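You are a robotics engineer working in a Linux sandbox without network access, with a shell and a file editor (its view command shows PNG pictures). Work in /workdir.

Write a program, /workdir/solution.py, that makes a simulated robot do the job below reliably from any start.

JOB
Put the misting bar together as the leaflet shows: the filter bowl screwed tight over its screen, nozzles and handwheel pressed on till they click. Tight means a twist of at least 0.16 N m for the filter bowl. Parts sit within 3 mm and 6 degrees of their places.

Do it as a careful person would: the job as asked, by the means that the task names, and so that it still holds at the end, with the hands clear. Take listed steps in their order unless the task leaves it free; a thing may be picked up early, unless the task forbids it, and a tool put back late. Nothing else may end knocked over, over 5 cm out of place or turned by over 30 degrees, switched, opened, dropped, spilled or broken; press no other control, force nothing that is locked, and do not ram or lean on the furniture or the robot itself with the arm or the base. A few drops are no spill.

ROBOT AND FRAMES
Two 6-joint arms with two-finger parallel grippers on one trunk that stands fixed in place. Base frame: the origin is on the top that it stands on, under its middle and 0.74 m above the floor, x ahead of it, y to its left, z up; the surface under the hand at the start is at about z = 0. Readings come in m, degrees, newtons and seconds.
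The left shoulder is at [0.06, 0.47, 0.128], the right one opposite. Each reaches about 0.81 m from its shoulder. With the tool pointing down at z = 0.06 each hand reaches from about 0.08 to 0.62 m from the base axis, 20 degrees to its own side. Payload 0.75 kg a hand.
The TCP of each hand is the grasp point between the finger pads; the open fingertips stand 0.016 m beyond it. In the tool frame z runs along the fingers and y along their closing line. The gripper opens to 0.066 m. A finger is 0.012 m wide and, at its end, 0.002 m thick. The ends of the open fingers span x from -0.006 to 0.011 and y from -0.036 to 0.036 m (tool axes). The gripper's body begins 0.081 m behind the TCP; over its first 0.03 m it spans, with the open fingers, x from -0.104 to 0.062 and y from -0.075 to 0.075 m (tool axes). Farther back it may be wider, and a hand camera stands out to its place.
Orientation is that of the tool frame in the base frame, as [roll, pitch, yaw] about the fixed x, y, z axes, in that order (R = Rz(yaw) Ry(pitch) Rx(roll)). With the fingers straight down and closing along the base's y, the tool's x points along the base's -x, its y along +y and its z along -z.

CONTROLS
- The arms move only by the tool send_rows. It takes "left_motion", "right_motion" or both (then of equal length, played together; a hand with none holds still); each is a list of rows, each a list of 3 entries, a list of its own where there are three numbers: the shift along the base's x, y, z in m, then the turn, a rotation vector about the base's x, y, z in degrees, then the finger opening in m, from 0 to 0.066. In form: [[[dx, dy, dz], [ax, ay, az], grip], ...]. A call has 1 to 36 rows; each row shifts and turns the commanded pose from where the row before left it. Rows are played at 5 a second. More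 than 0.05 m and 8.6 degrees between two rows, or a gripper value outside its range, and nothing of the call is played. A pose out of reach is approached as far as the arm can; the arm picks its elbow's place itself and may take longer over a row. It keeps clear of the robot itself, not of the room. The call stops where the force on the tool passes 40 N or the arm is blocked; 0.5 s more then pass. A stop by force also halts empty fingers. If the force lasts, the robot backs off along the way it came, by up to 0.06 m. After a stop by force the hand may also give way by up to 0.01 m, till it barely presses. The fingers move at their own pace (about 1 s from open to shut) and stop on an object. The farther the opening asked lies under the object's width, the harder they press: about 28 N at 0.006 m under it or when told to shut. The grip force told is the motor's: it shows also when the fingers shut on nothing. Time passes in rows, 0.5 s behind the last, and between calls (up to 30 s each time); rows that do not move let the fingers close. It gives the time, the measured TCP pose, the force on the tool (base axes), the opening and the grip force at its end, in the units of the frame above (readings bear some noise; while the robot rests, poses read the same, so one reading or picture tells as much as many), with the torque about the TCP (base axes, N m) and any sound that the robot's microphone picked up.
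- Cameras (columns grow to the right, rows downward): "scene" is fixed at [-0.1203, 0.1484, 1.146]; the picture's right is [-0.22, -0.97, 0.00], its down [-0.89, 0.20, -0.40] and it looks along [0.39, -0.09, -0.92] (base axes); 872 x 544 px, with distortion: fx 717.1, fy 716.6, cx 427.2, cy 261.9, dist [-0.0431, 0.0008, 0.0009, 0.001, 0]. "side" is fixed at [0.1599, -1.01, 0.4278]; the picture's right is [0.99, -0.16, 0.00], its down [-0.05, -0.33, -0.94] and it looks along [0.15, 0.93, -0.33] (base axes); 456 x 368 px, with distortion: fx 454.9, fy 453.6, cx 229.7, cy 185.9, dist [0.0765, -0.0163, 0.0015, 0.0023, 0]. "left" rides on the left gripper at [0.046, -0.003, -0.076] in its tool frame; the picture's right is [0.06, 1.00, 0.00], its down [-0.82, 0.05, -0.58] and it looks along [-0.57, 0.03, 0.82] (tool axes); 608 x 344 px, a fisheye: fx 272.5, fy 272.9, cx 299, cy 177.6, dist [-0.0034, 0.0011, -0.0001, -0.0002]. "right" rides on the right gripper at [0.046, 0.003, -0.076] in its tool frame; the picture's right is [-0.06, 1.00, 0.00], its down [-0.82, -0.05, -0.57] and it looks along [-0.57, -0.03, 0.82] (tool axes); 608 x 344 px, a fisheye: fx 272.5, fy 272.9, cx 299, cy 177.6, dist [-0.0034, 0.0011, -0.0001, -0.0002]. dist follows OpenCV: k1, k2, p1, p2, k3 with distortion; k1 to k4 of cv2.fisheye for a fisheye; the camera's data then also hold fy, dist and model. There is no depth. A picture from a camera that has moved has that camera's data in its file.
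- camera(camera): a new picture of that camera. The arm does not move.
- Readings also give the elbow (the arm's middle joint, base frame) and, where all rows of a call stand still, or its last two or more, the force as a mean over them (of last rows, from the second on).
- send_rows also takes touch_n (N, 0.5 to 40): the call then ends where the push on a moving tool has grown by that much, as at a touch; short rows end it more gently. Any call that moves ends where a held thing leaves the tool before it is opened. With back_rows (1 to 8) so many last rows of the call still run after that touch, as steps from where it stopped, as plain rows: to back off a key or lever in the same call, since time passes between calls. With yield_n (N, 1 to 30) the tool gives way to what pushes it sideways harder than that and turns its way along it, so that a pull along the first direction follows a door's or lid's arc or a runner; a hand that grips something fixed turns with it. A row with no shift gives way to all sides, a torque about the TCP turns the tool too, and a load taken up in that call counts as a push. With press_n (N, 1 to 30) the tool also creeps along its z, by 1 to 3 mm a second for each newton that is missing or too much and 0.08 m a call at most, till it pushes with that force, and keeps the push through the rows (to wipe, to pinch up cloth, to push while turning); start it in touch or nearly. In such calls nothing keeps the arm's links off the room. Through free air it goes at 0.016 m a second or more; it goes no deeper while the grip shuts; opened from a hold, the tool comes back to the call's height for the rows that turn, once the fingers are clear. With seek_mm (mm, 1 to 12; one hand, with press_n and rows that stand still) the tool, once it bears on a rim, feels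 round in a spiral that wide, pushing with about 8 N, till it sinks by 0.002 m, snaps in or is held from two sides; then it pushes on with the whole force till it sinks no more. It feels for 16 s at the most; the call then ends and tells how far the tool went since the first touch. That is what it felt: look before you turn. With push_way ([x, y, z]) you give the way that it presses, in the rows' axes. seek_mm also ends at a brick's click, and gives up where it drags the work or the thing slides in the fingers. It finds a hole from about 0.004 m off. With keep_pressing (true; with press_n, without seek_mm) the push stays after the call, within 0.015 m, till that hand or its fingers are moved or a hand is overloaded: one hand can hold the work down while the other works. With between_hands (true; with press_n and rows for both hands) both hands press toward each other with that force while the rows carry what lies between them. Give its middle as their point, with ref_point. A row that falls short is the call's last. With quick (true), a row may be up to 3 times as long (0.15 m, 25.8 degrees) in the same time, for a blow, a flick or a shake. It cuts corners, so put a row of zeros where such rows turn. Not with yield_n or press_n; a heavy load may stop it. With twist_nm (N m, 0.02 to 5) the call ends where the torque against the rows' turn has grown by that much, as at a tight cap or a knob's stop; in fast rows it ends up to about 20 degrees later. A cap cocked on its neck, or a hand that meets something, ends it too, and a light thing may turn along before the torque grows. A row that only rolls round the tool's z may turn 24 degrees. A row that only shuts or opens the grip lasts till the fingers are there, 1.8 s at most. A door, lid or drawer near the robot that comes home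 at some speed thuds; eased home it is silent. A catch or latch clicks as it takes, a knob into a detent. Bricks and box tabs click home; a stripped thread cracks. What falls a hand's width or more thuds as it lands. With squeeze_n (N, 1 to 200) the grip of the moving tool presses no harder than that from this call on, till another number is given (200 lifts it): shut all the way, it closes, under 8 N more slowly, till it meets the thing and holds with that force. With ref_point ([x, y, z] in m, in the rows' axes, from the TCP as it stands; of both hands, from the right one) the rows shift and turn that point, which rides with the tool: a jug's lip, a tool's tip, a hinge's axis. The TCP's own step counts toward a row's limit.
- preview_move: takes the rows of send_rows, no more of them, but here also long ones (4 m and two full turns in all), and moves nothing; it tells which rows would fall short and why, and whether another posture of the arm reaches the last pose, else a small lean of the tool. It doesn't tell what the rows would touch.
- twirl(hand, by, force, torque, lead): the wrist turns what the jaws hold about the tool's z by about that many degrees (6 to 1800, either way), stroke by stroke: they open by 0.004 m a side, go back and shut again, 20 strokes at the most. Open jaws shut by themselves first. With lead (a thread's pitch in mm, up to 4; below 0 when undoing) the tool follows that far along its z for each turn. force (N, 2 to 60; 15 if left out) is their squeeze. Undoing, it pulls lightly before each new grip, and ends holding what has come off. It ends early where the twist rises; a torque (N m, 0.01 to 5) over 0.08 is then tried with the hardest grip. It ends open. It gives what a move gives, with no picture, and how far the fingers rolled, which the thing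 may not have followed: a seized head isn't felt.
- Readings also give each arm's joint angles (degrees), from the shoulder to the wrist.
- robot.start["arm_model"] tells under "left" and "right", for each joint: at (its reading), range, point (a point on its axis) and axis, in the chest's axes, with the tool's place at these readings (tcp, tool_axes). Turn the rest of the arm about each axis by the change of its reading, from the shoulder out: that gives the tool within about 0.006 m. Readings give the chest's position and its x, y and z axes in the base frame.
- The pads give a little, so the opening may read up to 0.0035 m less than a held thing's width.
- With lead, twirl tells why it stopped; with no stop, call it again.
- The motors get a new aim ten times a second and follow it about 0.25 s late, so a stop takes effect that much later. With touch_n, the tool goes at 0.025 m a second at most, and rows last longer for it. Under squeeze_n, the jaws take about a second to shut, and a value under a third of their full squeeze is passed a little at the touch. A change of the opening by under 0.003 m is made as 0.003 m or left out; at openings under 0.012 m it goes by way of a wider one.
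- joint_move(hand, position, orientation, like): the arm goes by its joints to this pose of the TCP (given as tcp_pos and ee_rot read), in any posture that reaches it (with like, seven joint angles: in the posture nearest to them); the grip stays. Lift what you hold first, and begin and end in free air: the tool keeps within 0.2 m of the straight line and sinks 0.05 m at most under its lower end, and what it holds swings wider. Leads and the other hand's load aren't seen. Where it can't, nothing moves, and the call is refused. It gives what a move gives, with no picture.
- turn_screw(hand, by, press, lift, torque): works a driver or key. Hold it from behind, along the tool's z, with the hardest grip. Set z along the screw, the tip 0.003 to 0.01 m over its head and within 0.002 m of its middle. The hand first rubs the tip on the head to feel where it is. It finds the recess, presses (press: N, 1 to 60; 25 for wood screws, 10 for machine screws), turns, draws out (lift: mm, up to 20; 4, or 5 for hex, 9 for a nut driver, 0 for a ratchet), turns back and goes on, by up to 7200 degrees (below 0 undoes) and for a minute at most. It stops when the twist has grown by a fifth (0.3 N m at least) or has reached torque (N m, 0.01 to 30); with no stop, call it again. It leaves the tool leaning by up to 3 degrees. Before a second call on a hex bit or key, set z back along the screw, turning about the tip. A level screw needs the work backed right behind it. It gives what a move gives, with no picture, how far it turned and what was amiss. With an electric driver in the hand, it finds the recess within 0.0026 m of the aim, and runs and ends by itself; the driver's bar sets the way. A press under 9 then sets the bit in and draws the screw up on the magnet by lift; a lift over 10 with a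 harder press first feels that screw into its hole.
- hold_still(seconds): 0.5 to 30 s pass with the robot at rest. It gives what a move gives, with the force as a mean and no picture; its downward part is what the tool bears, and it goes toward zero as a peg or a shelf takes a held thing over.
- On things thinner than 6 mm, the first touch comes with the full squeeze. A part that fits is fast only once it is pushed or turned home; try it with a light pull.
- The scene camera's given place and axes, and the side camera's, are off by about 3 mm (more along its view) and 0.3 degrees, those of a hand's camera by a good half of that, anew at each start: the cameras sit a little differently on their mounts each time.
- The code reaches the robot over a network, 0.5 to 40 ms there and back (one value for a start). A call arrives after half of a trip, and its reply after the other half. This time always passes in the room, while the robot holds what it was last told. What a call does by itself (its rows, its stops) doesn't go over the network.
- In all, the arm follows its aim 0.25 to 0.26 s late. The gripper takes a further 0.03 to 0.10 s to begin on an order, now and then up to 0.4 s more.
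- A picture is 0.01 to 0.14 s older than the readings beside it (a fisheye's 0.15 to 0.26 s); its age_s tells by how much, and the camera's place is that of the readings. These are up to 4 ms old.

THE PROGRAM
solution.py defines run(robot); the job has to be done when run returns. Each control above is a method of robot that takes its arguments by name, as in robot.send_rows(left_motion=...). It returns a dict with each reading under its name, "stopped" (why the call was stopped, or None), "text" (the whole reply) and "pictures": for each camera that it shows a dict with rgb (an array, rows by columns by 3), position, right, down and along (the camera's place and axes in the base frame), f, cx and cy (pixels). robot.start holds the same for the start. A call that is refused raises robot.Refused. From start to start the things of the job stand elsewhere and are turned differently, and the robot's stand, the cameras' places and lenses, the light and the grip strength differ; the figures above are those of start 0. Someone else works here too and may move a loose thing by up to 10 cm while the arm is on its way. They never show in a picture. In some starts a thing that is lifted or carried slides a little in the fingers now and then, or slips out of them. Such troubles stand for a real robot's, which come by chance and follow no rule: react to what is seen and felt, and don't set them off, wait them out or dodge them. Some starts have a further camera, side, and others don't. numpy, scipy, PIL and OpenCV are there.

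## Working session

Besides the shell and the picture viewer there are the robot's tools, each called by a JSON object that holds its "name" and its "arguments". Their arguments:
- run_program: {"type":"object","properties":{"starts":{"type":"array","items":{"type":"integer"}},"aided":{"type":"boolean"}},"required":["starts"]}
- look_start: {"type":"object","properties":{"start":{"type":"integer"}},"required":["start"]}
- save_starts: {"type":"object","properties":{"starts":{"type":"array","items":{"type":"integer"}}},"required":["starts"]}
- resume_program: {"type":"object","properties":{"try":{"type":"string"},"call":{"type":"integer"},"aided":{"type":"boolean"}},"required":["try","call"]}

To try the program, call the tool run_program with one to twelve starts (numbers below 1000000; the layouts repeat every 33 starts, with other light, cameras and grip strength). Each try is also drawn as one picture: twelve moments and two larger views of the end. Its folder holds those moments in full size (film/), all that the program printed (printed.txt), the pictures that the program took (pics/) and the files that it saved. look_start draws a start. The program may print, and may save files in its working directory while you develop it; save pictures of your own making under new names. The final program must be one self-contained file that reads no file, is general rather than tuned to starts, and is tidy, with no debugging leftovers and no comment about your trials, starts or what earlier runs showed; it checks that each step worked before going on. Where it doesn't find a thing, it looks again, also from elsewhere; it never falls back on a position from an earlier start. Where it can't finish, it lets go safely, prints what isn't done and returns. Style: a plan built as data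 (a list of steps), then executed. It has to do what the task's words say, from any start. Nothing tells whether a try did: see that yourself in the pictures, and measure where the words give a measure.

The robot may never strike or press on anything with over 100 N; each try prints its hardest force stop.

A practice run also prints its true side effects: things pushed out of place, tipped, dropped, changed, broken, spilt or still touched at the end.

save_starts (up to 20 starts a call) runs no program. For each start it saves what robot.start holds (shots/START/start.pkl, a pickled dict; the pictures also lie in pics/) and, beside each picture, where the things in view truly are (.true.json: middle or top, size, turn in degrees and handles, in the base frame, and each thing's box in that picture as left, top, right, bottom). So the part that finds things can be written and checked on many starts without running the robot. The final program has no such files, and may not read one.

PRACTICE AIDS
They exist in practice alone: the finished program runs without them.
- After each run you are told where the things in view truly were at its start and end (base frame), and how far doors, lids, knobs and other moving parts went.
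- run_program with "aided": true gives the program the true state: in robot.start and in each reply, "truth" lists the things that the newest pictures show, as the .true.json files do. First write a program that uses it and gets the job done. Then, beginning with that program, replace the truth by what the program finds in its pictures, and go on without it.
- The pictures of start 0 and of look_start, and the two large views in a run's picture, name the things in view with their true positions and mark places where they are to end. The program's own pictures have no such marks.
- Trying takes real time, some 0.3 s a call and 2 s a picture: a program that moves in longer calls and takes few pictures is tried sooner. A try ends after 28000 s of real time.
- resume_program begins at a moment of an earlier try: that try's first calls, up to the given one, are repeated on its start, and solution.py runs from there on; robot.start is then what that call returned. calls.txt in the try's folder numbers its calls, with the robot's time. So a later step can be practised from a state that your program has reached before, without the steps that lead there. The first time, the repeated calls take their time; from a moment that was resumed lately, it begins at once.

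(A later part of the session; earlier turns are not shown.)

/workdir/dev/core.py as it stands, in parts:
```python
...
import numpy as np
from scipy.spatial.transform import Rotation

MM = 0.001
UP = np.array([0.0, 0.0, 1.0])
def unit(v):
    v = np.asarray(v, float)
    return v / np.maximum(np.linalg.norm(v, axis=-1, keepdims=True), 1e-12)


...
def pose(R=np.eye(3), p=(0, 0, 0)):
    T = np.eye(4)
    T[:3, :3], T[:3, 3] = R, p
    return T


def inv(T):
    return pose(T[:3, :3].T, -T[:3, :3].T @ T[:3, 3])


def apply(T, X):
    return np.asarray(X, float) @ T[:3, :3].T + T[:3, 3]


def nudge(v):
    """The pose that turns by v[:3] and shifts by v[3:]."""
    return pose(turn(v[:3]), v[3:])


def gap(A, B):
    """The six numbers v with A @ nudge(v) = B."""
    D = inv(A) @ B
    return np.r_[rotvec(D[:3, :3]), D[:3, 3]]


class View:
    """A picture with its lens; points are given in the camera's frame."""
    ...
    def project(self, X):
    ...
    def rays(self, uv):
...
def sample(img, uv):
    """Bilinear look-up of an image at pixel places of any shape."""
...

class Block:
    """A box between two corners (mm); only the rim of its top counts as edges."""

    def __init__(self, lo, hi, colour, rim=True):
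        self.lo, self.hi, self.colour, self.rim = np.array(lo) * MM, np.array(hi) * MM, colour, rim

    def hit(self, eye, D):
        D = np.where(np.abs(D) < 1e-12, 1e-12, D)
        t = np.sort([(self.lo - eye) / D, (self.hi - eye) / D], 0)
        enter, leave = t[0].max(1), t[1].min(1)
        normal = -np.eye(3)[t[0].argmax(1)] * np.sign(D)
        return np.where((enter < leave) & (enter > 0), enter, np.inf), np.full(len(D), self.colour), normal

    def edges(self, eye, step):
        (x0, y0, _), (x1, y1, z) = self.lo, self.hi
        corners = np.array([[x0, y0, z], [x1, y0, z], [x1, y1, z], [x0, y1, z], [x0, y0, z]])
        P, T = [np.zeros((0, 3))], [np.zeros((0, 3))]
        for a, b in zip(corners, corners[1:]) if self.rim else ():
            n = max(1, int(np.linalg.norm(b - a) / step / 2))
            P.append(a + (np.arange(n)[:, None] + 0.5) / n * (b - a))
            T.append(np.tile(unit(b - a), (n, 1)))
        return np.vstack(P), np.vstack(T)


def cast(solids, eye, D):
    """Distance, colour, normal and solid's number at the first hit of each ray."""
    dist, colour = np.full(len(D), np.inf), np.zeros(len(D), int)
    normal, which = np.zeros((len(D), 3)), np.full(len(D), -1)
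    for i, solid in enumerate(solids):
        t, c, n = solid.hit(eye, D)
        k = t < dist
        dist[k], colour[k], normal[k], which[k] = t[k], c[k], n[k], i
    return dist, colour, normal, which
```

{"name": "run_program", "arguments": {"starts": [0,2,4,7,9,14], "aided": true}}

```text
start 0: the program ran to its end; ended at 169 s after 164 calls; force stops 0; side effects: none; picture: runs/004_start0/film.png
truly, at the start (base frame, m): misting pipe middle [0.309, 0.015, 0.04], turned -86.0 degrees; black riser middle [0.435, -0.237, 0.053], turned -90.0 degrees; black riser middle [0.435, -0.289, 0.053], turned -90.0 degrees; black riser middle [0.435, -0.341, 0.053], turned -90.0 degrees; black riser middle [0.435, -0.393, 0.053], turned -90.0 degrees; filter screen middle [0.43, 0.265, 0.037], turned -90.0 degrees; orange mist nozzle middle [0.168, -0.244, 0.01], turned 127.0 degrees; orange mist nozzle middle [0.501, -0.48, 0.01], turned 104.0 degrees; orange mist nozzle middle [0.407, -0.138, 0.01], turned 46.0 degrees; orange mist nozzle middle [0.243, -0.244, 0.01], turned 162.0 degrees; filter bowl middle [0.43, 0.36, 0.04], turned 180.0 degrees; red handwheel middle [0.331, 0.402, 0.022], turned 57.0 degrees; seed cloth middle [0.326, -0.501, 0.024], its own corners [[0.227, -0.481, 0.014], [0.301, -0.509, 0.001], [0.419, -0.518, 0.001], [0.319, -0.46, 0.038]], 14% lying open; parts board middle [0.39, -0.315, 0.012], turned -90.0 degrees; parts board middle [0.39, 0.33, 0.004], turned -90.0 degrees
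truly, at the end (base frame, m): misting pipe middle [0.309, 0.015, 0.04], turned -86.0 degrees; black riser middle [0.435, -0.237, 0.053], turned -90.0 degrees; black riser middle [0.435, -0.289, 0.053], turned -90.0 degrees; black riser middle [0.435, -0.341, 0.053], turned -90.0 degrees; black riser middle [0.435, -0.393, 0.053], turned -90.0 degrees; filter screen middle [0.43, 0.265, 0.037], turned -90.0 degrees; orange mist nozzle middle [0.168, -0.244, 0.01], turned 127.0 degrees; orange mist nozzle middle [0.501, -0.48, 0.01], turned 104.0 degrees; orange mist nozzle middle [0.407, -0.138, 0.01], turned 46.0 degrees; orange mist nozzle middle [0.243, -0.244, 0.01], turned 162.0 degrees; filter bowl middle [0.43, 0.36, 0.04], turned 180.0 degrees; red handwheel middle [0.331, 0.402, 0.022], turned 57.0 degrees; seed cloth middle [0.326, -0.501, 0.024], its own corners [[0.227, -0.481, 0.014], [0.301, -0.509, 0.001], [0.419, -0.518, 0.001], [0.319, -0.46, 0.038]], 14% lying open; parts board middle [0.39, 0.33, 0.004], turned -90.0 degrees; parts board middle [0.39, -0.315, 0.012], turned -90.0 degrees

start 2: the program ran to its end; ended at 135 s after 133 calls; force stops 0; side effects: none; picture: runs/004_start2/film.png
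truly, at the start (base frame, m): misting pipe middle [0.246, 0.004, 0.04], turned -91.0 degrees; black riser middle [0.404, -0.249, 0.053], turned -92.0 degrees; black riser middle [0.402, -0.301, 0.053], turned -92.0 degrees; black riser middle [0.4, -0.353, 0.053], turned -92.0 degrees; black riser middle [0.397, -0.405, 0.053], turned -92.0 degrees; filter screen middle [0.371, 0.275, 0.037], turned -88.0 degrees; orange mist nozzle middle [0.309, -0.408, 0.018], turned -70.0 degrees; orange mist nozzle middle [0.195, -0.251, 0.01], turned 56.0 degrees; orange mist nozzle middle [0.352, -0.074, 0.01], turned 146.0 degrees; orange mist nozzle middle [0.455, -0.335, 0.018], turned -76.0 degrees; filter bowl middle [0.369, 0.37, 0.04], turned -178.0 degrees; red handwheel middle [0.285, 0.251, 0.022], turned 165.0 degrees; seed cloth middle [0.277, -0.5, 0.024], its own corners [[0.178, -0.481, 0.014], [0.252, -0.509, 0.001], [0.369, -0.518, 0.001], [0.269, -0.46, 0.038]], 14% lying open; parts board middle [0.356, -0.325, 0.012], turned -92.0 degrees; parts board middle [0.33, 0.339, 0.004], turned -88.0 degrees
truly, at the end (base frame, m): misting pipe middle [0.246, 0.004, 0.04], turned -91.0 degrees; black riser middle [0.404, -0.249, 0.053], turned -92.0 degrees; black riser middle [0.402, -0.301, 0.053], turned -92.0 degrees; black riser middle [0.4, -0.353, 0.053], turned -92.0 degrees; black riser middle [0.397, -0.405, 0.053], turned -92.0 degrees; filter screen middle [0.371, 0.275, 0.037], turned -88.0 degrees; orange mist nozzle middle [0.309, -0.408, 0.018], turned -70.0 degrees; orange mist nozzle middle [0.195, -0.251, 0.01], turned 56.0 degrees; orange mist nozzle middle [0.352, -0.074, 0.01], turned 146.0 degrees; orange mist nozzle middle [0.455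, -0.335, 0.018], turned -76.0 degrees; filter bowl middle [0.369, 0.37, 0.04], turned -178.0 degrees; red handwheel middle [0.285, 0.251, 0.022], turned 165.0 degrees; seed cloth middle [0.277, -0.5, 0.024], its own corners [[0.178, -0.481, 0.014], [0.252, -0.509, 0.001], [0.369, -0.518, 0.001], [0.269, -0.46, 0.038]], 14% lying open; parts board middle [0.33, 0.339, 0.004], turned -88.0 degrees; parts board middle [0.356, -0.325, 0.012], turned -92.0 degrees

start 4: the program ran to its end; ended at 142 s after 135 calls; force stops 0; side effects: none; picture: runs/004_start4/film.png
truly, at the start (base frame, m): misting pipe middle [0.24, 0.009, 0.04], turned -82.0 degrees; black riser middle [0.41, -0.242, 0.053], turned -91.0 degrees; black riser middle [0.408, -0.294, 0.053], turned -91.0 degrees; black riser middle [0.407, -0.346, 0.053], turned -91.0 degrees; black riser middle [0.406, -0.398, 0.053], turned -91.0 degrees; filter screen middle [0.343, 0.266, 0.037], turned -97.0 degrees; orange mist nozzle middle [0.13, -0.345, 0.01], turned -112.0 degrees; orange mist nozzle middle [0.462, -0.318, 0.018], turned -1.0 degrees; orange mist nozzle middle [0.342, -0.075, 0.01], turned 131.0 degrees; orange mist nozzle middle [0.37, -0.174, 0.01], turned 34.0 degrees; filter bowl middle [0.354, 0.361, 0.04], turned 173.0 degrees; red handwheel middle [0.389, 0.43, 0.022], turned 159.0 degrees; parts board middle [0.311, 0.336, 0.004], turned -97.0 degrees; seed cloth middle [0.276, -0.501, 0.024], its own corners [[0.177, -0.481, 0.014], [0.251, -0.509, 0.001], [0.369, -0.518, 0.001], [0.269, -0.46, 0.038]], 14% lying open; parts board middle [0.363, -0.319, 0.012], turned -91.0 degrees
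truly, at the end (base frame, m): misting pipe middle [0.24, 0.009, 0.04], turned -82.0 degrees; black riser middle [0.41, -0.242, 0.053], turned -91.0 degrees; black riser middle [0.408, -0.294, 0.053], turned -91.0 degrees; black riser middle [0.407, -0.346, 0.053], turned -91.0 degrees; black riser middle [0.406, -0.398, 0.053], turned -91.0 degrees; filter screen middle [0.343, 0.266, 0.037], turned -97.0 degrees; orange mist nozzle middle [0.13, -0.345, 0.01], turned -112.0 degrees; orange mist nozzle middle [0.462, -0.318, 0.018], turned -1.0 degrees; orange mist nozzle middle [0.342, -0.075, 0.01], turned 131.0 degrees; orange mist nozzle middle [0.37, -0.174, 0.01], turned 34.0 degrees; filter bowl middle [0.354, 0.361, 0.04], turned 173.0 degrees; red handwheel middle [0.389, 0.43, 0.022], turned 159.0 degrees; seed cloth middle [0.276, -0.501, 0.024], its own corners [[0.177, -0.481, 0.014], [0.251, -0.509, 0.001], [0.369, -0.518, 0.001], [0.269, -0.46, 0.038]], 14% lying open; parts board middle [0.311, 0.336, 0.004], turned -97.0 degrees; parts board middle [0.363, -0.319, 0.012], turned -91.0 degrees

start 7: the program ran to its end; ended at 132 s after 133 calls; force stops 0; side effects: none; picture: runs/004_start7/film.png
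truly, at the start (base frame, m): misting pipe middle [0.257, 0.016, 0.04], turned -89.0 degrees; black riser middle [0.385, -0.237, 0.053], turned -90.0 degrees; black riser middle [0.385, -0.289, 0.053], turned -90.0 degrees; black riser middle [0.385, -0.341, 0.053], turned -90.0 degrees; black riser middle [0.385, -0.393, 0.053], turned -90.0 degrees; filter screen middle [0.372, 0.274, 0.037], turned -92.0 degrees; orange mist nozzle middle [0.509, -0.424, 0.01], turned -130.0 degrees; orange mist nozzle middle [0.355, -0.074, 0.01], turned 74.0 degrees; orange mist nozzle middle [0.537, -0.256, 0.01], turned 32.0 degrees; orange mist nozzle middle [0.133, -0.259, 0.01], turned -55.0 degrees; filter bowl middle [0.376, 0.369, 0.04], turned 178.0 degrees; red handwheel middle [0.35, 0.115, 0.014], turned -77.0 degrees; seed cloth middle [0.277, -0.5, 0.024], its own corners [[0.178, -0.481, 0.014], [0.252, -0.509, 0.001], [0.369, -0.518, 0.001], [0.269, -0.46, 0.038]], 14% lying open; parts board middle [0.34, -0.315, 0.012], turned -90.0 degrees; parts board middle [0.335, 0.34, 0.004], turned -92.0 degrees
truly, at the end (base frame, m): misting pipe middle [0.257, 0.016, 0.04], turned -89.0 degrees; black riser middle [0.385, -0.237, 0.053], turned -90.0 degrees; black riser middle [0.385, -0.289, 0.053], turned -90.0 degrees; black riser middle [0.385, -0.341, 0.053], turned -90.0 degrees; black riser middle [0.385, -0.393, 0.053], turned -90.0 degrees; filter screen middle [0.372, 0.274, 0.037], turned -92.0 degrees; orange mist nozzle middle [0.509, -0.424, 0.01], turned -130.0 degrees; orange mist nozzle middle [0.355, -0.074, 0.01], turned 74.0 degrees; orange mist nozzle middle [0.537, -0.256, 0.01], turned 32.0 degrees; orange mist nozzle middle [0.133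, -0.259, 0.01], turned -55.0 degrees; filter bowl middle [0.376, 0.369, 0.04], turned 178.0 degrees; red handwheel middle [0.35, 0.115, 0.014], turned -77.0 degrees; seed cloth middle [0.277, -0.5, 0.024], its own corners [[0.178, -0.481, 0.014], [0.252, -0.509, 0.001], [0.369, -0.518, 0.001], [0.269, -0.46, 0.038]], 14% lying open; parts board middle [0.335, 0.34, 0.004], turned -92.0 degrees; parts board middle [0.34, -0.315, 0.012], turned -90.0 degrees

start 9: the program ran to its end; ended at 136 s after 136 calls; force stops 0; side effects: none; picture: runs/004_start9/film.png
truly, at the start (base frame, m): misting pipe middle [0.255, 0.021, 0.04], turned -90.0 degrees; black riser middle [0.385, -0.237, 0.053], turned -90.0 degrees; black riser middle [0.385, -0.289, 0.053], turned -90.0 degrees; black riser middle [0.385, -0.341, 0.053], turned -90.0 degrees; black riser middle [0.385, -0.393, 0.053], turned -90.0 degrees; filter screen middle [0.38, 0.265, 0.037], turned -90.0 degrees; orange mist nozzle middle [0.5, -0.43, 0.01], turned 112.0 degrees; orange mist nozzle middle [0.245, -0.213, 0.018], turned -54.0 degrees; orange mist nozzle middle [0.425, -0.378, 0.018], turned -19.0 degrees; orange mist nozzle middle [0.144, -0.238, 0.01], turned -59.0 degrees; filter bowl middle [0.38, 0.36, 0.04], turned 180.0 degrees; red handwheel middle [0.308, 0.43, 0.022], turned -108.0 degrees; parts board middle [0.34, 0.33, 0.004], turned -90.0 degrees; seed cloth middle [0.276, -0.501, 0.024], its own corners [[0.177, -0.481, 0.014], [0.251, -0.509, 0.001], [0.369, -0.518, 0.001], [0.269, -0.46, 0.038]], 14% lying open; parts board middle [0.34, -0.315, 0.012], turned -90.0 degrees
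truly, at the end (base frame, m): misting pipe middle [0.255, 0.021, 0.04], turned -90.0 degrees; black riser middle [0.385, -0.237, 0.053], turned -90.0 degrees; black riser middle [0.385, -0.289, 0.053], turned -90.0 degrees; black riser middle [0.385, -0.341, 0.053], turned -90.0 degrees; black riser middle [0.385, -0.393, 0.053], turned -90.0 degrees; filter screen middle [0.38, 0.265, 0.037], turned -90.0 degrees; orange mist nozzle middle [0.5, -0.43, 0.01], turned 112.0 degrees; orange mist nozzle middle [0.245, -0.213, 0.018], turned -54.0 degrees; orange mist nozzle middle [0.425, -0.378, 0.018], turned -19.0 degrees; orange mist nozzle middle [0.144, -0.238, 0.01], turned -59.0 degrees; filter bowl middle [0.38, 0.36, 0.04], turned 180.0 degrees; red handwheel middle [0.308, 0.43, 0.022], turned -108.0 degrees; seed cloth middle [0.276, -0.501, 0.024], its own corners [[0.177, -0.481, 0.014], [0.251, -0.509, 0.001], [0.369, -0.518, 0.001], [0.269, -0.46, 0.038]], 14% lying open; parts board middle [0.34, 0.33, 0.004], turned -90.0 degrees; parts board middle [0.34, -0.315, 0.012], turned -90.0 degrees

start 14: the program ran to its end; ended at 147 s after 136 calls; force stops 0; side effects: none; picture: runs/004_start14/film.png
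truly, at the start (base frame, m): misting pipe middle [0.247, 0.0, 0.04], turned -78.0 degrees; black riser middle [0.385, -0.237, 0.053], turned -90.0 degrees; black riser middle [0.385, -0.289, 0.053], turned -90.0 degrees; black riser middle [0.385, -0.341, 0.053], turned -90.0 degrees; black riser middle [0.385, -0.393, 0.053], turned -90.0 degrees; filter screen middle [0.38, 0.265, 0.037], turned -90.0 degrees; orange mist nozzle middle [0.526, -0.37, 0.01], turned 127.0 degrees; orange mist nozzle middle [0.26, -0.393, 0.018], turned 166.0 degrees; orange mist nozzle middle [0.214, -0.275, 0.01], turned -29.0 degrees; orange mist nozzle middle [0.16, -0.272, 0.01], turned 168.0 degrees; filter bowl middle [0.38, 0.36, 0.04], turned 180.0 degrees; red handwheel middle [0.286, 0.365, 0.022], turned -153.0 degrees; parts board middle [0.34, 0.33, 0.004], turned -90.0 degrees; seed cloth middle [0.276, -0.501, 0.024], its own corners [[0.177, -0.481, 0.014], [0.251, -0.509, 0.001], [0.369, -0.518, 0.001], [0.269, -0.46, 0.038]], 14% lying open; parts board middle [0.34, -0.315, 0.012], turned -90.0 degrees
truly, at the end (base frame, m): misting pipe middle [0.247, 0.0, 0.04], turned -78.0 degrees; black riser middle [0.385, -0.237, 0.053], turned -90.0 degrees; black riser middle [0.385, -0.289, 0.053], turned -90.0 degrees; black riser middle [0.385, -0.341, 0.053], turned -90.0 degrees; black riser middle [0.385, -0.393, 0.053], turned -90.0 degrees; filter screen middle [0.38, 0.265, 0.037], turned -90.0 degrees; orange mist nozzle middle [0.526, -0.37, 0.01], turned 127.0 degrees; orange mist nozzle middle [0.26, -0.393, 0.018], turned 166.0 degrees; orange mist nozzle middle [0.214, -0.275, 0.01], turned -29.0 degrees; orange mist nozzle middle [0.16, -0.272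, 0.01], turned 168.0 degrees; filter bowl middle [0.38, 0.36, 0.04], turned 180.0 degrees; red handwheel middle [0.286, 0.365, 0.022], turned -153.0 degrees; seed cloth middle [0.276, -0.501, 0.024], its own corners [[0.177, -0.481, 0.014], [0.251, -0.509, 0.001], [0.369, -0.518, 0.001], [0.269, -0.46, 0.038]], 14% lying open; parts board middle [0.34, 0.33, 0.004], turned -90.0 degrees; parts board middle [0.34, -0.315, 0.012], turned -90.0 degrees
```

```bash
cd /workdir/dev
python3 -c "
import pickle,cv2,numpy as np
L=pickle.load(open('../runs/004_start0/log.pkl','rb'))
ims=[]
for i,d in enumerate(L):
    if d['tag']=='finger':
        h=list(d['pictures'])[0]; print(h,L[i-1][h+'_opening'],L[i-1][h+'_grasp_force'],end='; '); ims.append(d['pictures'][h]['rgb'][:,:,::-1])
g=lambda im:(255*(cv2.resize(im,None,fx=1.5,fy=1.5)/255.)**.7).astype('uint8')
cv2.imwrite('a.png',np.vstack([np.hstack([g(ims[0]),g(ims[3])]),np.hstack([g(ims[6]),g(ims[11])])]))
for h in ('left','right'):
  A=np.array([pickle.load(open(f'../shots/{i}/start.pkl','rb'))['pictures'][h]['rgb'][100:180,180:420,::-1] for i in range(12)])
  cv2.imwrite(f'{h}.png',np.vstack([np.hstack(A[i*6:i*6+6]) for i in range(2)]))
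cv2.imwrite('b.png',np.vstack([cv2.imread('left.png'),cv2.imread('right.png')]))
"
```

```text
left 0.0661 0.0; left 0.05 0.1; left 0.04 0.1; left 0.0301 0.0; left 0.02 0.1; left 0.0121 0.0; left 0.0 22.3; right 0.0661 0.0; right 0.05 0.1; right 0.04 0.0; right 0.0301 0.0; right 0.02 0.1; right 0.0121 0.1; right 0.0 22.3; 
```

View /workdir/dev/a.png

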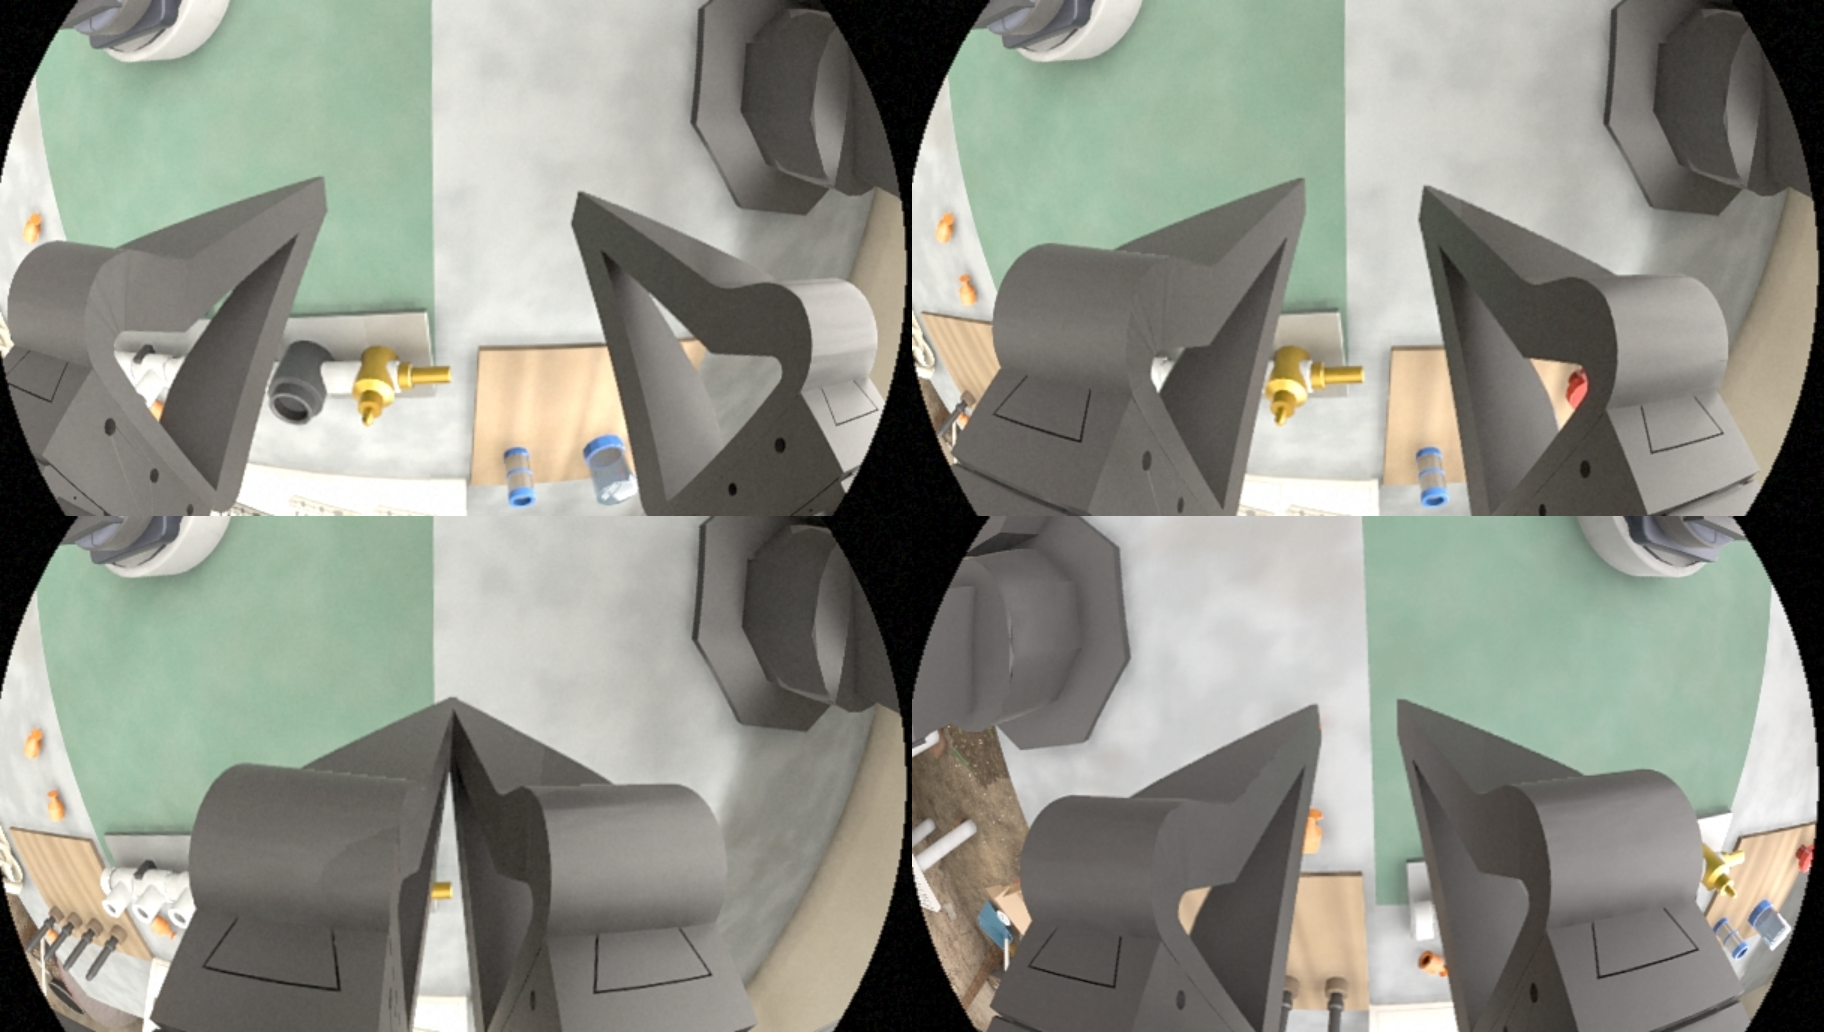

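View /workdir/dev/b.png

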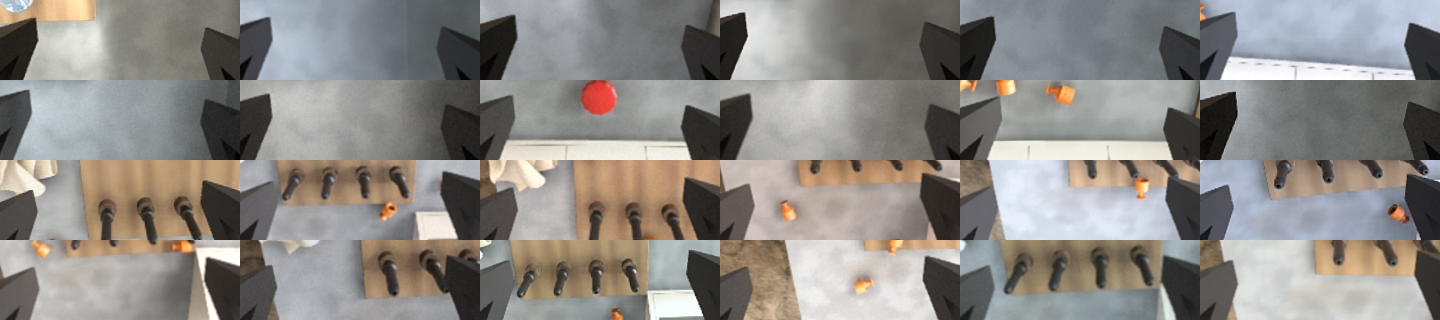

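```bash
cd /workdir/dev; cat > track.py <<'EOF'
from core import *

NONE, WHITE, BLACK, BRASS, GREY, RED, ORANGE, BLUE, CLEAR, BROWN, HOLE, MESH = range(12)
PALETTE = np.array([[150, 146, 140], [235, 235, 235], [62, 62, 62], [230, 185, 50], [170, 170, 170], [230, 55, 50],
                    [240, 130, 50], [65, 125, 230], [160, 170, 185], [125, 100, 80], [120, 120, 120],
                    [150, 140, 130]], float)
VIVID = (BRASS, RED, ORANGE, BLUE)


def features(rgb):
    """Log brightness, red over green and green over blue."""
    total = (rgb[..., 0] + rgb[..., 1] + rgb[..., 2]) / 3 + 10
    return np.stack([np.log(total), (rgb[..., 0] - rgb[..., 1]) / total, (rgb[..., 1] - rgb[..., 2]) / total], -1)


def prepare(view):
    view.feat = features(cv2.GaussianBlur(view.img, (0, 0), 0.6))
    view.free = np.zeros((view.h, view.w), np.float32)
    view.free[3:-3, 3:-3] = 1
    if view.fisheye:
        v, u = np.mgrid[:view.h, :view.w]
        view.free[np.hypot(u - view.c[0], v - view.c[1]) > 0.485 * view.w] = 0
    view.slopes = {}
    return view


def slopes(view, blur):
    if blur not in view.slopes:
        soft = cv2.GaussianBlur(view.feat, (0, 0), blur) * (blur * 2.5 / 8)
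        view.slopes[blur] = [cv2.Sobel(soft, -1, *d) * view.free[..., None] for d in ((1, 0), (0, 1))]
    return view.slopes[blur]


class Outline:
    """The visible edges of some solids at the pose T (in the camera's frame), with the change of colour across each."""

    def __init__(self, view, solids, T, up=UP, others=(), pitch=4.0, step=None):
        R, eye = T[:3, :3], inv(T)[:3, 3]
        step = step or max(1.2 * MM, pitch * np.linalg.norm(eye) / view.f[0])
        P, D = map(np.vstack, zip(*[s.edges(eye, step) for s in solids]))
        index = np.flatnonzero(sample(view.free, view.project(apply(T, P))) > 0.9)
        P, D = P[index], D[index]
        scene = list(solids) + list(others)
        seen = cast(scene, eye, unit(P - eye))[0] > np.linalg.norm(P - eye, axis=1) - MM
        P, D, index = P[seen], D[seen], index[seen]
        uv = view.project(apply(T, P))
        normal = unit(view.project(apply(T, P + D * 1e-4)) - uv)[:, ::-1] * [1, -1]
        sides = np.concatenate([uv - normal, uv + normal])
        _, colour, facing, _ = cast(scene, eye, view.rays(sides) @ R)
        shade = np.where(colour == NONE, 1, 0.68 + 0.32 * np.maximum(facing @ up, 0))
        before, after = np.split(features(PALETTE[colour] * shade[:, None]), 2)
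        colours = colour.reshape(2, -1)
        change = after - before
        vivid = np.isin(colours, VIVID).any(0)
        change[vivid & (colours[0] != colours[1]) & (colours != BLACK).all(0), 0] *= 0.2
        change[vivid & (colours[0] == colours[1])] *= 0.7
        size = np.linalg.norm(change, axis=1)
        keep = size > 0.15
        self.view, self.P, self.normal, self.index = view, P[keep], normal[keep], index[keep]
        self.change, self.size, self.colours = unit(change[keep]), size[keep], colours[:, keep]

    def pixels(self, T):
        """Where the edges lie in the picture, and how that changes with T @ nudge(v)."""
        X = apply(T, self.P)
        uv = self.view.project(X)
        shift = np.stack([self.view.project(X + a * 1e-5) - uv for a in T[:3, :3].T], -1) / 1e-5
        return uv, np.concatenate([np.cross(self.P[:, None], shift), shift], -1)

    def support(self, uv, blur):
        """Mean agreement with the picture for each of many placings uv of the edges."""
        gx, gy = slopes(self.view, blur)
        a = (self.change * self.normal[:, :1]).astype(np.float32)
        b = (self.change * self.normal[:, 1:]).astype(np.float32)
        step = np.einsum("hnc,nc->hn", sample(gx, uv), a) + np.einsum("hnc,nc->hn", sample(gy, uv), b)
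        return np.tanh(step / (0.6 * self.size).astype(np.float32)) @ np.sqrt(self.size) / np.sqrt(self.size).sum()

    def measure(self, uv, reach):
        """How far along its normal each edge truly lies, and how plainly it shows there."""
        s = np.arange(-reach - 2, reach + 2.01, 0.5)
        line = uv[:, None] + s[:, None] * self.normal[:, None]
        side = self.normal[:, None, ::-1] * [1, -1]
        feat = sample(self.view.feat, line - side) + sample(self.view.feat, line + side)
        raw = sample(self.view.img, line - side) + sample(self.view.img, line) + sample(self.view.img, line + side)
        plain = np.tanh(np.einsum("nsc,nc->ns", feat[:, 6:] - feat[:, :-6], self.change) / self.size[:, None])
        sharp = np.linalg.norm(raw[:, 5:-1] + raw[:, 4:-2] - raw[:, 2:-4] - raw[:, 1:-5], axis=2)
        peak = (sharp[:, 1:-1] >= sharp[:, :-2]) & (sharp[:, 1:-1] > sharp[:, 2:])
        plain = plain[:, 1:-1] * peak * (sample(self.view.free, line[:, 4:-4]) > 0.9)
        best = (plain * np.exp(-0.5 * (s[4:-4] / reach) ** 2)).argmax(1)
        n = np.arange(len(uv))
        a, b, c = (sharp[n, best + k] for k in range(3))
        fine = np.clip(0.25 * (a - c) / np.minimum(a - 2 * b + c, -1e-6), -0.25, 0.25)
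        return s[4:-4][best] + fine, np.clip(plain[n, best] * 1.6 - 0.2, 0, 1)


class Fit:
    """A pose fitted to a picture: T, what the picture tells of it (info, pull) and the share of edges that agree."""

    def __init__(self, T, info=np.zeros((6, 6)), pull=np.zeros(6), score=0.0, count=0):
        self.T, self.info, self.pull, self.score, self.count = T, info, pull, score, count


def refine(view, solids, T, prior, cov, reaches=(5, 3, 2, 2), **how):
    stiff = np.linalg.inv(cov)
    for k, reach in enumerate(reaches):
        if k in (0, 2):
            edges = Outline(view, solids, T, **how)
            if len(edges.P) < 12:
                return Fit(T)
        uv, J = edges.pixels(T)
        off, plain = edges.measure(uv, reach)
        A = np.einsum("ni,nij->nj", edges.normal, J)
        trust = plain * np.minimum(edges.size * 2, 1) * min(1, 80 / len(off)) / 0.5 ** 2
        v = np.zeros(6)
        for width in (reach * 0.6, reach * 0.4, reach * 0.3):
            w = trust / (1 + ((off - A @ v) / width) ** 2) ** 2
            info, pull = A.T @ (A * w[:, None]), A.T @ (w * off)
            v = np.linalg.solve(info + stiff, pull - stiff @ gap(prior, T))
        T = T @ nudge(v)
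    agree = plain * np.exp(-0.5 * (off - A @ v) ** 2)
    return Fit(T, info, pull - info @ v, agree @ edges.size / edges.size.sum(), len(off))


def locate(view, solids, prior, cov, tries=3, draws=2500, **how):
    """The best fit of the solids near the prior pose, whose doubt is cov."""
    edges = Outline(view, solids, prior, pitch=6.0, **how)
    if len(edges.P) < 12:
        return Fit(prior)
    uv, J = edges.pixels(prior)
    J = J.reshape(-1, 6) @ np.linalg.cholesky(cov)
    spread = np.sqrt((J ** 2).sum() / len(uv))
    rng = np.random.default_rng(0)
    starts = [np.zeros(6)]
    if spread > 2.5:
        def rate(Z, blur):
            return edges.support(uv + (Z @ J.T).reshape(len(Z), -1, 2), blur) - 0.003 * (Z ** 2).sum(1)

        blurs = [b for b in (6, 3, 1.5) if b < spread * 0.7]
        Z = rng.standard_normal((draws, 6)) * 1.3
        order, starts = np.argsort(-rate(Z, blurs[0])), []
        moved = J.T @ J / len(uv)
        for z in Z[order[:300]]:
            if len(starts) < tries and all((z - s) @ moved @ (z - s) > (2.5 * blurs[0]) ** 2 for s in starts):
                starts.append(z)
        for blur in np.repeat(blurs, 2):
            wobble = np.linalg.cholesky(np.linalg.inv(moved * 3 / blur ** 2 + np.eye(6) * 2))
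            for i, z in enumerate(starts):
                Z = z + rng.standard_normal((150, 6)) @ wobble.T
                starts[i] = Z[np.argsort(-rate(Z, blur))[:6]].mean(0)
    fits = [refine(view, solids, prior @ nudge(np.linalg.cholesky(cov) @ z), prior, cov, **how) for z in starts]
    stiff = np.linalg.inv(cov)
    return max(fits, key=lambda f: f.score - 0.003 * gap(prior, f.T) @ stiff @ gap(prior, f.T))


def doubt_about(centre, angle, shift):
    """Covariance of a pose that may be turned (degrees) about a point of its own frame and shifted (m)."""
    G = np.eye(6)
    G[3:, :3] = np.cross(np.eye(3), centre)
    return G @ np.diag(np.r_[np.radians(angle) * np.ones(3), shift * np.ones(3)] ** 2) @ G.T
EOF
cat > fing0.py <<'EOF'
from track import *
import pickle
from scipy.optimize import least_squares
L=pickle.load(open('../runs/004_start0/log.pkl','rb'))
def rpy(e): return Rotation.from_euler('xyz',e,degrees=True).as_matrix()
F=[(L[i-1],d) for i,d in enumerate(L) if d['tag']=='finger']
r,d=F[0]; v=View(d['pictures']['left']); M=inv(pose(rpy(r['left_ee_rot']),r['left_tcp_pos']))@v.given
print(np.round(M,4))
for h in ('left','right'):
    Ms=[]
    for i in range(33):
        s=pickle.load(open(f'../shots/{i}/start.pkl','rb')); Ms.append(inv(pose(rpy(s[h+'_ee_rot']),s[h+'_tcp_pos']))@View(s['pictures'][h]).given)
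    print(h,np.round(np.mean(Ms,0)[:3],4),np.round(np.std(Ms,0).max(),4))
pts={'tipn':[(-1,.066,323,177),(-1,.03,392,178),(-1,0,452,181),(1,.066,581,191),(1,.03,512,185)],
'tipf':[(-1,.066,326,210),(-1,.03,393,207),(1,.066,572,222),(1,.03,507,215)],
'junc':[(-1,.066,120,246),(-1,.03,203,247),(-1,0,303,253),(1,.066,778,282),(1,.03,703,274),(1,0,612,267)],
'hump':[(-1,.066,45,241),(-1,.03,133,244),(-1,0,240,249),(1,.066,842,279),(1,.03,773,275),(1,0,672,268)],
'side':[(-1,.066,8,300),(-1,.03,80,320),(-1,0,190,340),(1,.066,877,325),(1,.03,815,340),(1,0,723,350)],
'notch':[(-1,.066,14,346),(-1,.03,92,375),(-1,0,203,398),(1,.066,870,375),(1,.03,808,393),(1,0,717,410)],
}
for k,o in pts.items():
    o=np.array(o)
    f=lambda p:(v.project(apply(inv(M),np.c_[np.full(len(o),p[0]),o[:,0]*(p[1]+o[:,1]/2),np.full(len(o),p[2])]))-((o[:,2:]+.5)/1.5-.5)).ravel()
    r=least_squares(f,[0,0,0],x_scale=.01); print(k,np.round(r.x*1000,1),np.round(np.std(r.fun),1))
# inner edge: a line from tipf
for g,u in ((.066,(236,500)),(.03,(322,515)),(0.066,(284,345))):
    D=M[:3,:3]@v.rays((np.array(u)+.5)/1.5-.5); print(g,[np.round((M[:3,3]+D*(-(g/2+y)-M[1,3])/D[1])*1000,1) for y in (0,.001,.002)])
EOF
python3 fing0.py
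```

```text
[[ 0.0587 -0.8165 -0.5744  0.0467]
 [ 0.9983  0.048   0.0337 -0.0027]
 [ 0.     -0.5754  0.8179 -0.0755]
 [ 0.      0.      0.      1.    ]]
left [[ 5.990e-02 -8.166e-01 -5.741e-01  4.660e-02]
 [ 9.982e-01  4.910e-02  3.440e-02 -2.600e-03]
 [ 1.000e-04 -5.752e-01  8.180e-01 -7.540e-02]] 0.001
right [[-5.950e-02 -8.166e-01 -5.741e-01  4.660e-02]
 [ 9.982e-01 -4.870e-02 -3.430e-02  3.600e-03]
 [ 1.000e-04 -5.752e-01  8.180e-01 -7.470e-02]] 0.0011
tipn [ 7.6 -0.4 16.4] 0.8
tipf [-1.4 -0.5 17. ] 1.1
junc [ 18.6  20.  -34. ] 1.5
hump [ 26.4  21.5 -45.1] 1.0
side [ 23.9  23.6 -54.5] 3.2
notch [ 19.2  23.1 -57.7] 2.6
0.066 [array([-15. , -33. , -54.8]), array([-17.1, -34. , -54.1]), array([-19.1, -35. , -53.4])]
0.03 [array([ -1.7, -15. , -59.1]), array([ -5.6, -16. , -57.8]), array([ -9.6, -17. , -56.4])]
0.066 [array([-13.1, -33. , -20.9]), array([-15.1, -34. , -19.1]), array([-17.1, -35. , -17.3])]
```

```bash
cd /workdir/dev; python3 - <<'EOF'
import re
s=open('core.py').read()
a=s.index('class Block:'); b=s.index('def cast(')
s=s[:a]+'''class Hull:
    """A convex solid round some corners (mm); lines names the pairs of corners that count as edges."""

    def __init__(self, corners, colour, lines=(), frame=np.eye(4)):
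        self.corners, self.colour, self.lines = apply(frame, np.array(corners) * MM), colour, lines
        self.planes = ConvexHull(self.corners).equations

    def hit(self, eye, D):
        rate = D @ self.planes[:, :3].T
        t = -(self.planes[:, :3] @ eye + self.planes[:, 3]) / np.where(np.abs(rate) < 1e-12, 1e-12, rate)
        entries = np.where(rate < -1e-12, t, -np.inf)
        enter, leave = entries.max(1), np.where(rate < -1e-12, np.inf, t).min(1)
        dist = np.where((enter < leave) & (enter > 0), enter, np.inf)
        return dist, np.full(len(D), self.colour), self.planes[entries.argmax(1), :3]

    def edges(self, eye, step):
        P, T = [np.zeros((0, 3))], [np.zeros((0, 3))]
        for a, b in (self.corners[list(line)] for line in self.lines):
            n = max(1, int(np.linalg.norm(b - a) / step / 1.5))
            P.append(a + (np.arange(n)[:, None] + 0.5) / n * (b - a))
            T.append(np.tile(unit(b - a), (n, 1)))
        return np.vstack(P), np.vstack(T)


def block(lo, hi, colour, rim=False, frame=np.eye(4)):
    """A box between two corners (mm); with rim, the rim of its top counts as edges."""
    ring = [(lo[0], lo[1]), (hi[0], lo[1]), (hi[0], hi[1]), (lo[0], hi[1])]
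    lines = [(0, 1), (1, 2), (2, 3), (3, 0)] if rim else []
    return Hull([(x, y, z) for z in (hi[2], lo[2]) for x, y in ring], colour, lines, frame)


'''+s[b:]
s=s.replace('from scipy.spatial.transform','from scipy.spatial import ConvexHull\nfrom scipy.spatial.transform')
open('core.py','w').write(s)
EOF
cat > tools.py <<'EOF'
from track import *
import pickle
def rpy(e): return Rotation.from_euler('xyz',e,degrees=True).as_matrix()
def toolT(r,h): return pose(rpy(r[h+'_ee_rot']),r[h+'_tcp_pos'])
def overlay(view,T,S,s=3,others=(),im=None,col=(0,0,255),pitch=2.0,gamma=1):
    e=Outline(view,S,T,others=others,pitch=pitch)
    uv=view.project(apply(T,e.P))
    if im is None: im=cv2.resize((255*(view.rgb[:,:,::-1]/255.)**gamma).astype('uint8'),None,fx=s,fy=s,interpolation=cv2.INTER_CUBIC)
    for u,v in (uv+.5)*s-.5: cv2.circle(im,(int(round(u)),int(round(v))),1 if s>1.5 else 0,col,-1)
    return im
def geofit(G,free,build,items,reaches=(5,3,2,2),sig=3.0,verbose=True):
    """items: dicts view,T,prior,cov,(others),(arg),(group): pictures of one group share the pose."""
    G0=dict(G); n=len(free)
    for reach in reaches:
        groups={}
        for k,it in enumerate(items):
            S=build(G,it.get('arg')); T=it['T']; eye=inv(T)[:3,3]
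            step=max(1.2*MM,4*np.linalg.norm(eye)/it['view'].f[0])
            e=Outline(it['view'],S,T,step=step,others=it['others'](T) if 'others' in it else (),up=it.get('up',UP))
            if len(e.P)<12: continue
            uv,J=e.pixels(T); off,plain=e.measure(uv,reach)
            A=np.einsum('ni,nij->nj',e.normal,J); B=np.zeros((len(off),n))
            P0=np.vstack([s.edges(eye,step)[0] for s in S])
            for j,name in enumerate(free):
                for d in (.0011,-.0011):
                    P=np.vstack([s.edges(eye,step)[0] for s in build({**G,name:G[name]+d},it.get('arg'))])
                    if P.shape==P0.shape:
                        B[:,j]=np.einsum('nj,nj->n',A[:,3:],P[e.index]-e.P)/d; break
            groups.setdefault(it.get('group',k),[]).append((it,A,B,off,plain*np.minimum(e.size*2,1)))
        dg=np.zeros(n); V={g:np.zeros(6) for g in groups}
        for width in (.6*reach,.4*reach,.3*reach):
            H=np.eye(n)/sig**2; b=-np.array([G[f]-G0[f] for f in free])/sig**2; keep={}; R=[]
            for g,l in groups.items():
                A,B,off,tr=[np.concatenate([x[i] for x in l]) for i in (1,2,3,4)]; it=l[0][0]
                r=off-A@V[g]-B@dg; w=tr/(1+(r/width)**2)**2; K=np.linalg.inv(it['cov']); R.append((w@r**2,w.sum(),len(w)))
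                Haa=A.T@(A*w[:,None])+K; Hab=A.T@(B*w[:,None]); ba=A.T@(w*off)-K@gap(it['prior'],it['T'])
                H+=B.T@(B*w[:,None])-Hab.T@np.linalg.solve(Haa,Hab); b+=B.T@(w*off)-Hab.T@np.linalg.solve(Haa,ba); keep[g]=(Haa,Hab,ba)
            dg=np.linalg.solve(H,b)
            for g,(Haa,Hab,ba) in keep.items(): V[g]=np.linalg.solve(Haa,ba-Hab@dg)
        for j,f in enumerate(free): G[f]+=dg[j]
        for g,l in groups.items():
            for x in l: x[0]['T']=x[0]['T']@nudge(V[g])
        R=np.sum(R,0)
        if verbose: print('reach',reach,'rms %.2f inl %.2f'%(np.sqrt(R[0]/R[1]),R[1]/R[2]))
    sd=np.sqrt(np.diag(np.linalg.inv(H)))
    print(', '.join('%s=%.2f'%(f,G[f])+('(?%.1f)'%s if s>.3 else '') for f,s in zip(free,sd)))
    return G
EOF
cat > fing1.py <<'EOF'
from tools import *
G=dict(nx=7.6,fx=-1.4,tz=16.4,ty=-.4,th=1.5,rx=18.6,ry=20,ix=-13,iy=1.0)
def build(g,o):
    g=type('G',(),g); S=[]
    for s in (-1,1):
        def m(P): return [(x,s*(y+o*500),z) for x,y,z in P]
        S.append(Hull(m([(g.nx,g.ty,g.tz),(g.fx,g.ty,g.tz),(g.nx,g.th,g.tz),(g.fx,g.th,g.tz),(g.rx,g.ry,-34),(g.rx,g.iy,-34),(g.ix,g.iy,-34),(g.ix,g.ry-2,-34)]),BLACK,[(0,1),(2,4),(1,6)]))
        S.append(Hull(m([(x,y,z) for x,z in ((18,-34),(26.5,-42),(27.5,-48),(24,-56),(20,-75),(-20,-75),(g.ix,-34)) for y in (1.5,22.5)]),BLACK))
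    return S
items=[]
cov=doubt_about([.046,0,-.076],.1,.0015)
L=pickle.load(open('../runs/004_start0/log.pkl','rb'))
for i,d in enumerate(L):
    if d['tag']=='finger':
        h=list(d['pictures'])[0]; v=prepare(View(d['pictures'][h])); 
        if not any(it['group']==h for it in items): T=inv(v.given)@toolT(L[i-1],h)
        items.append(dict(view=v,T=T,prior=T,cov=cov,arg=L[i-1][h+'_opening'],group=h))
for i in range(33):
    s=pickle.load(open(f'../shots/{i}/start.pkl','rb'))
    for h in ('left','right'):
        v=prepare(View(s['pictures'][h])); T=inv(v.given)@toolT(s,h)
        f=locate(v,build(G,s[h+'_opening']),T,cov,up=-UP)
        items.append(dict(view=v,T=f.T,prior=T,cov=cov,arg=s[h+'_opening'],group=(i,h),up=-UP))
geofit(G,list(G),build,items,(5,4,3,2,2))
for h in ('left','right'):
    I=[it for it in items[14:] if it['group'][1]==h]
    A=np.array([inv(it['T'])[:3,3] for it in I])*1000; B=np.array([inv(it['prior'])[:3,3] for it in I])*1000
    print(h,'true',A.mean(0).round(2),A.std(0).round(2),'given',B.mean(0).round(2),B.std(0).round(2),'diff',(A-B).std(0).round(2))
cv2.imwrite('a.png',np.vstack([np.hstack([overlay(it['view'],it['T'],build(G,it['arg']),s=2,gamma=.7)[200:600,150:1050] for it in (items[a],items[b])]) for a,b in ((0,4),(17,40))]))
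EOF
time python3 fing1.py
```

```text
reach 5 rms 0.20 inl 0.87
reach 4 rms 0.19 inl 0.86
reach 3 rms 0.17 inl 0.84
reach 2 rms 0.14 inl 0.79
reach 2 rms 0.14 inl 0.79
nx=8.67, fx=-1.13, tz=17.01, ty=-0.10, th=2.00(?0.4), rx=18.81, ry=24.24(?0.4), ix=-19.36, iy=4.89
left true [ 46.71  -2.7  -75.05] [1.33 0.91 1.82] given [ 46.6   -2.56 -75.36] [0.19 0.16 0.17] diff [1.34 0.94 1.86]
right true [ 46.32   2.86 -74.92] [1.69 1.33 2.17] given [ 46.57   3.58 -74.71] [0.15 0.15 0.15] diff [1.71 1.35 2.18]
real	0m9.059s
user	0m11.749s
sys	0m1.761s
```

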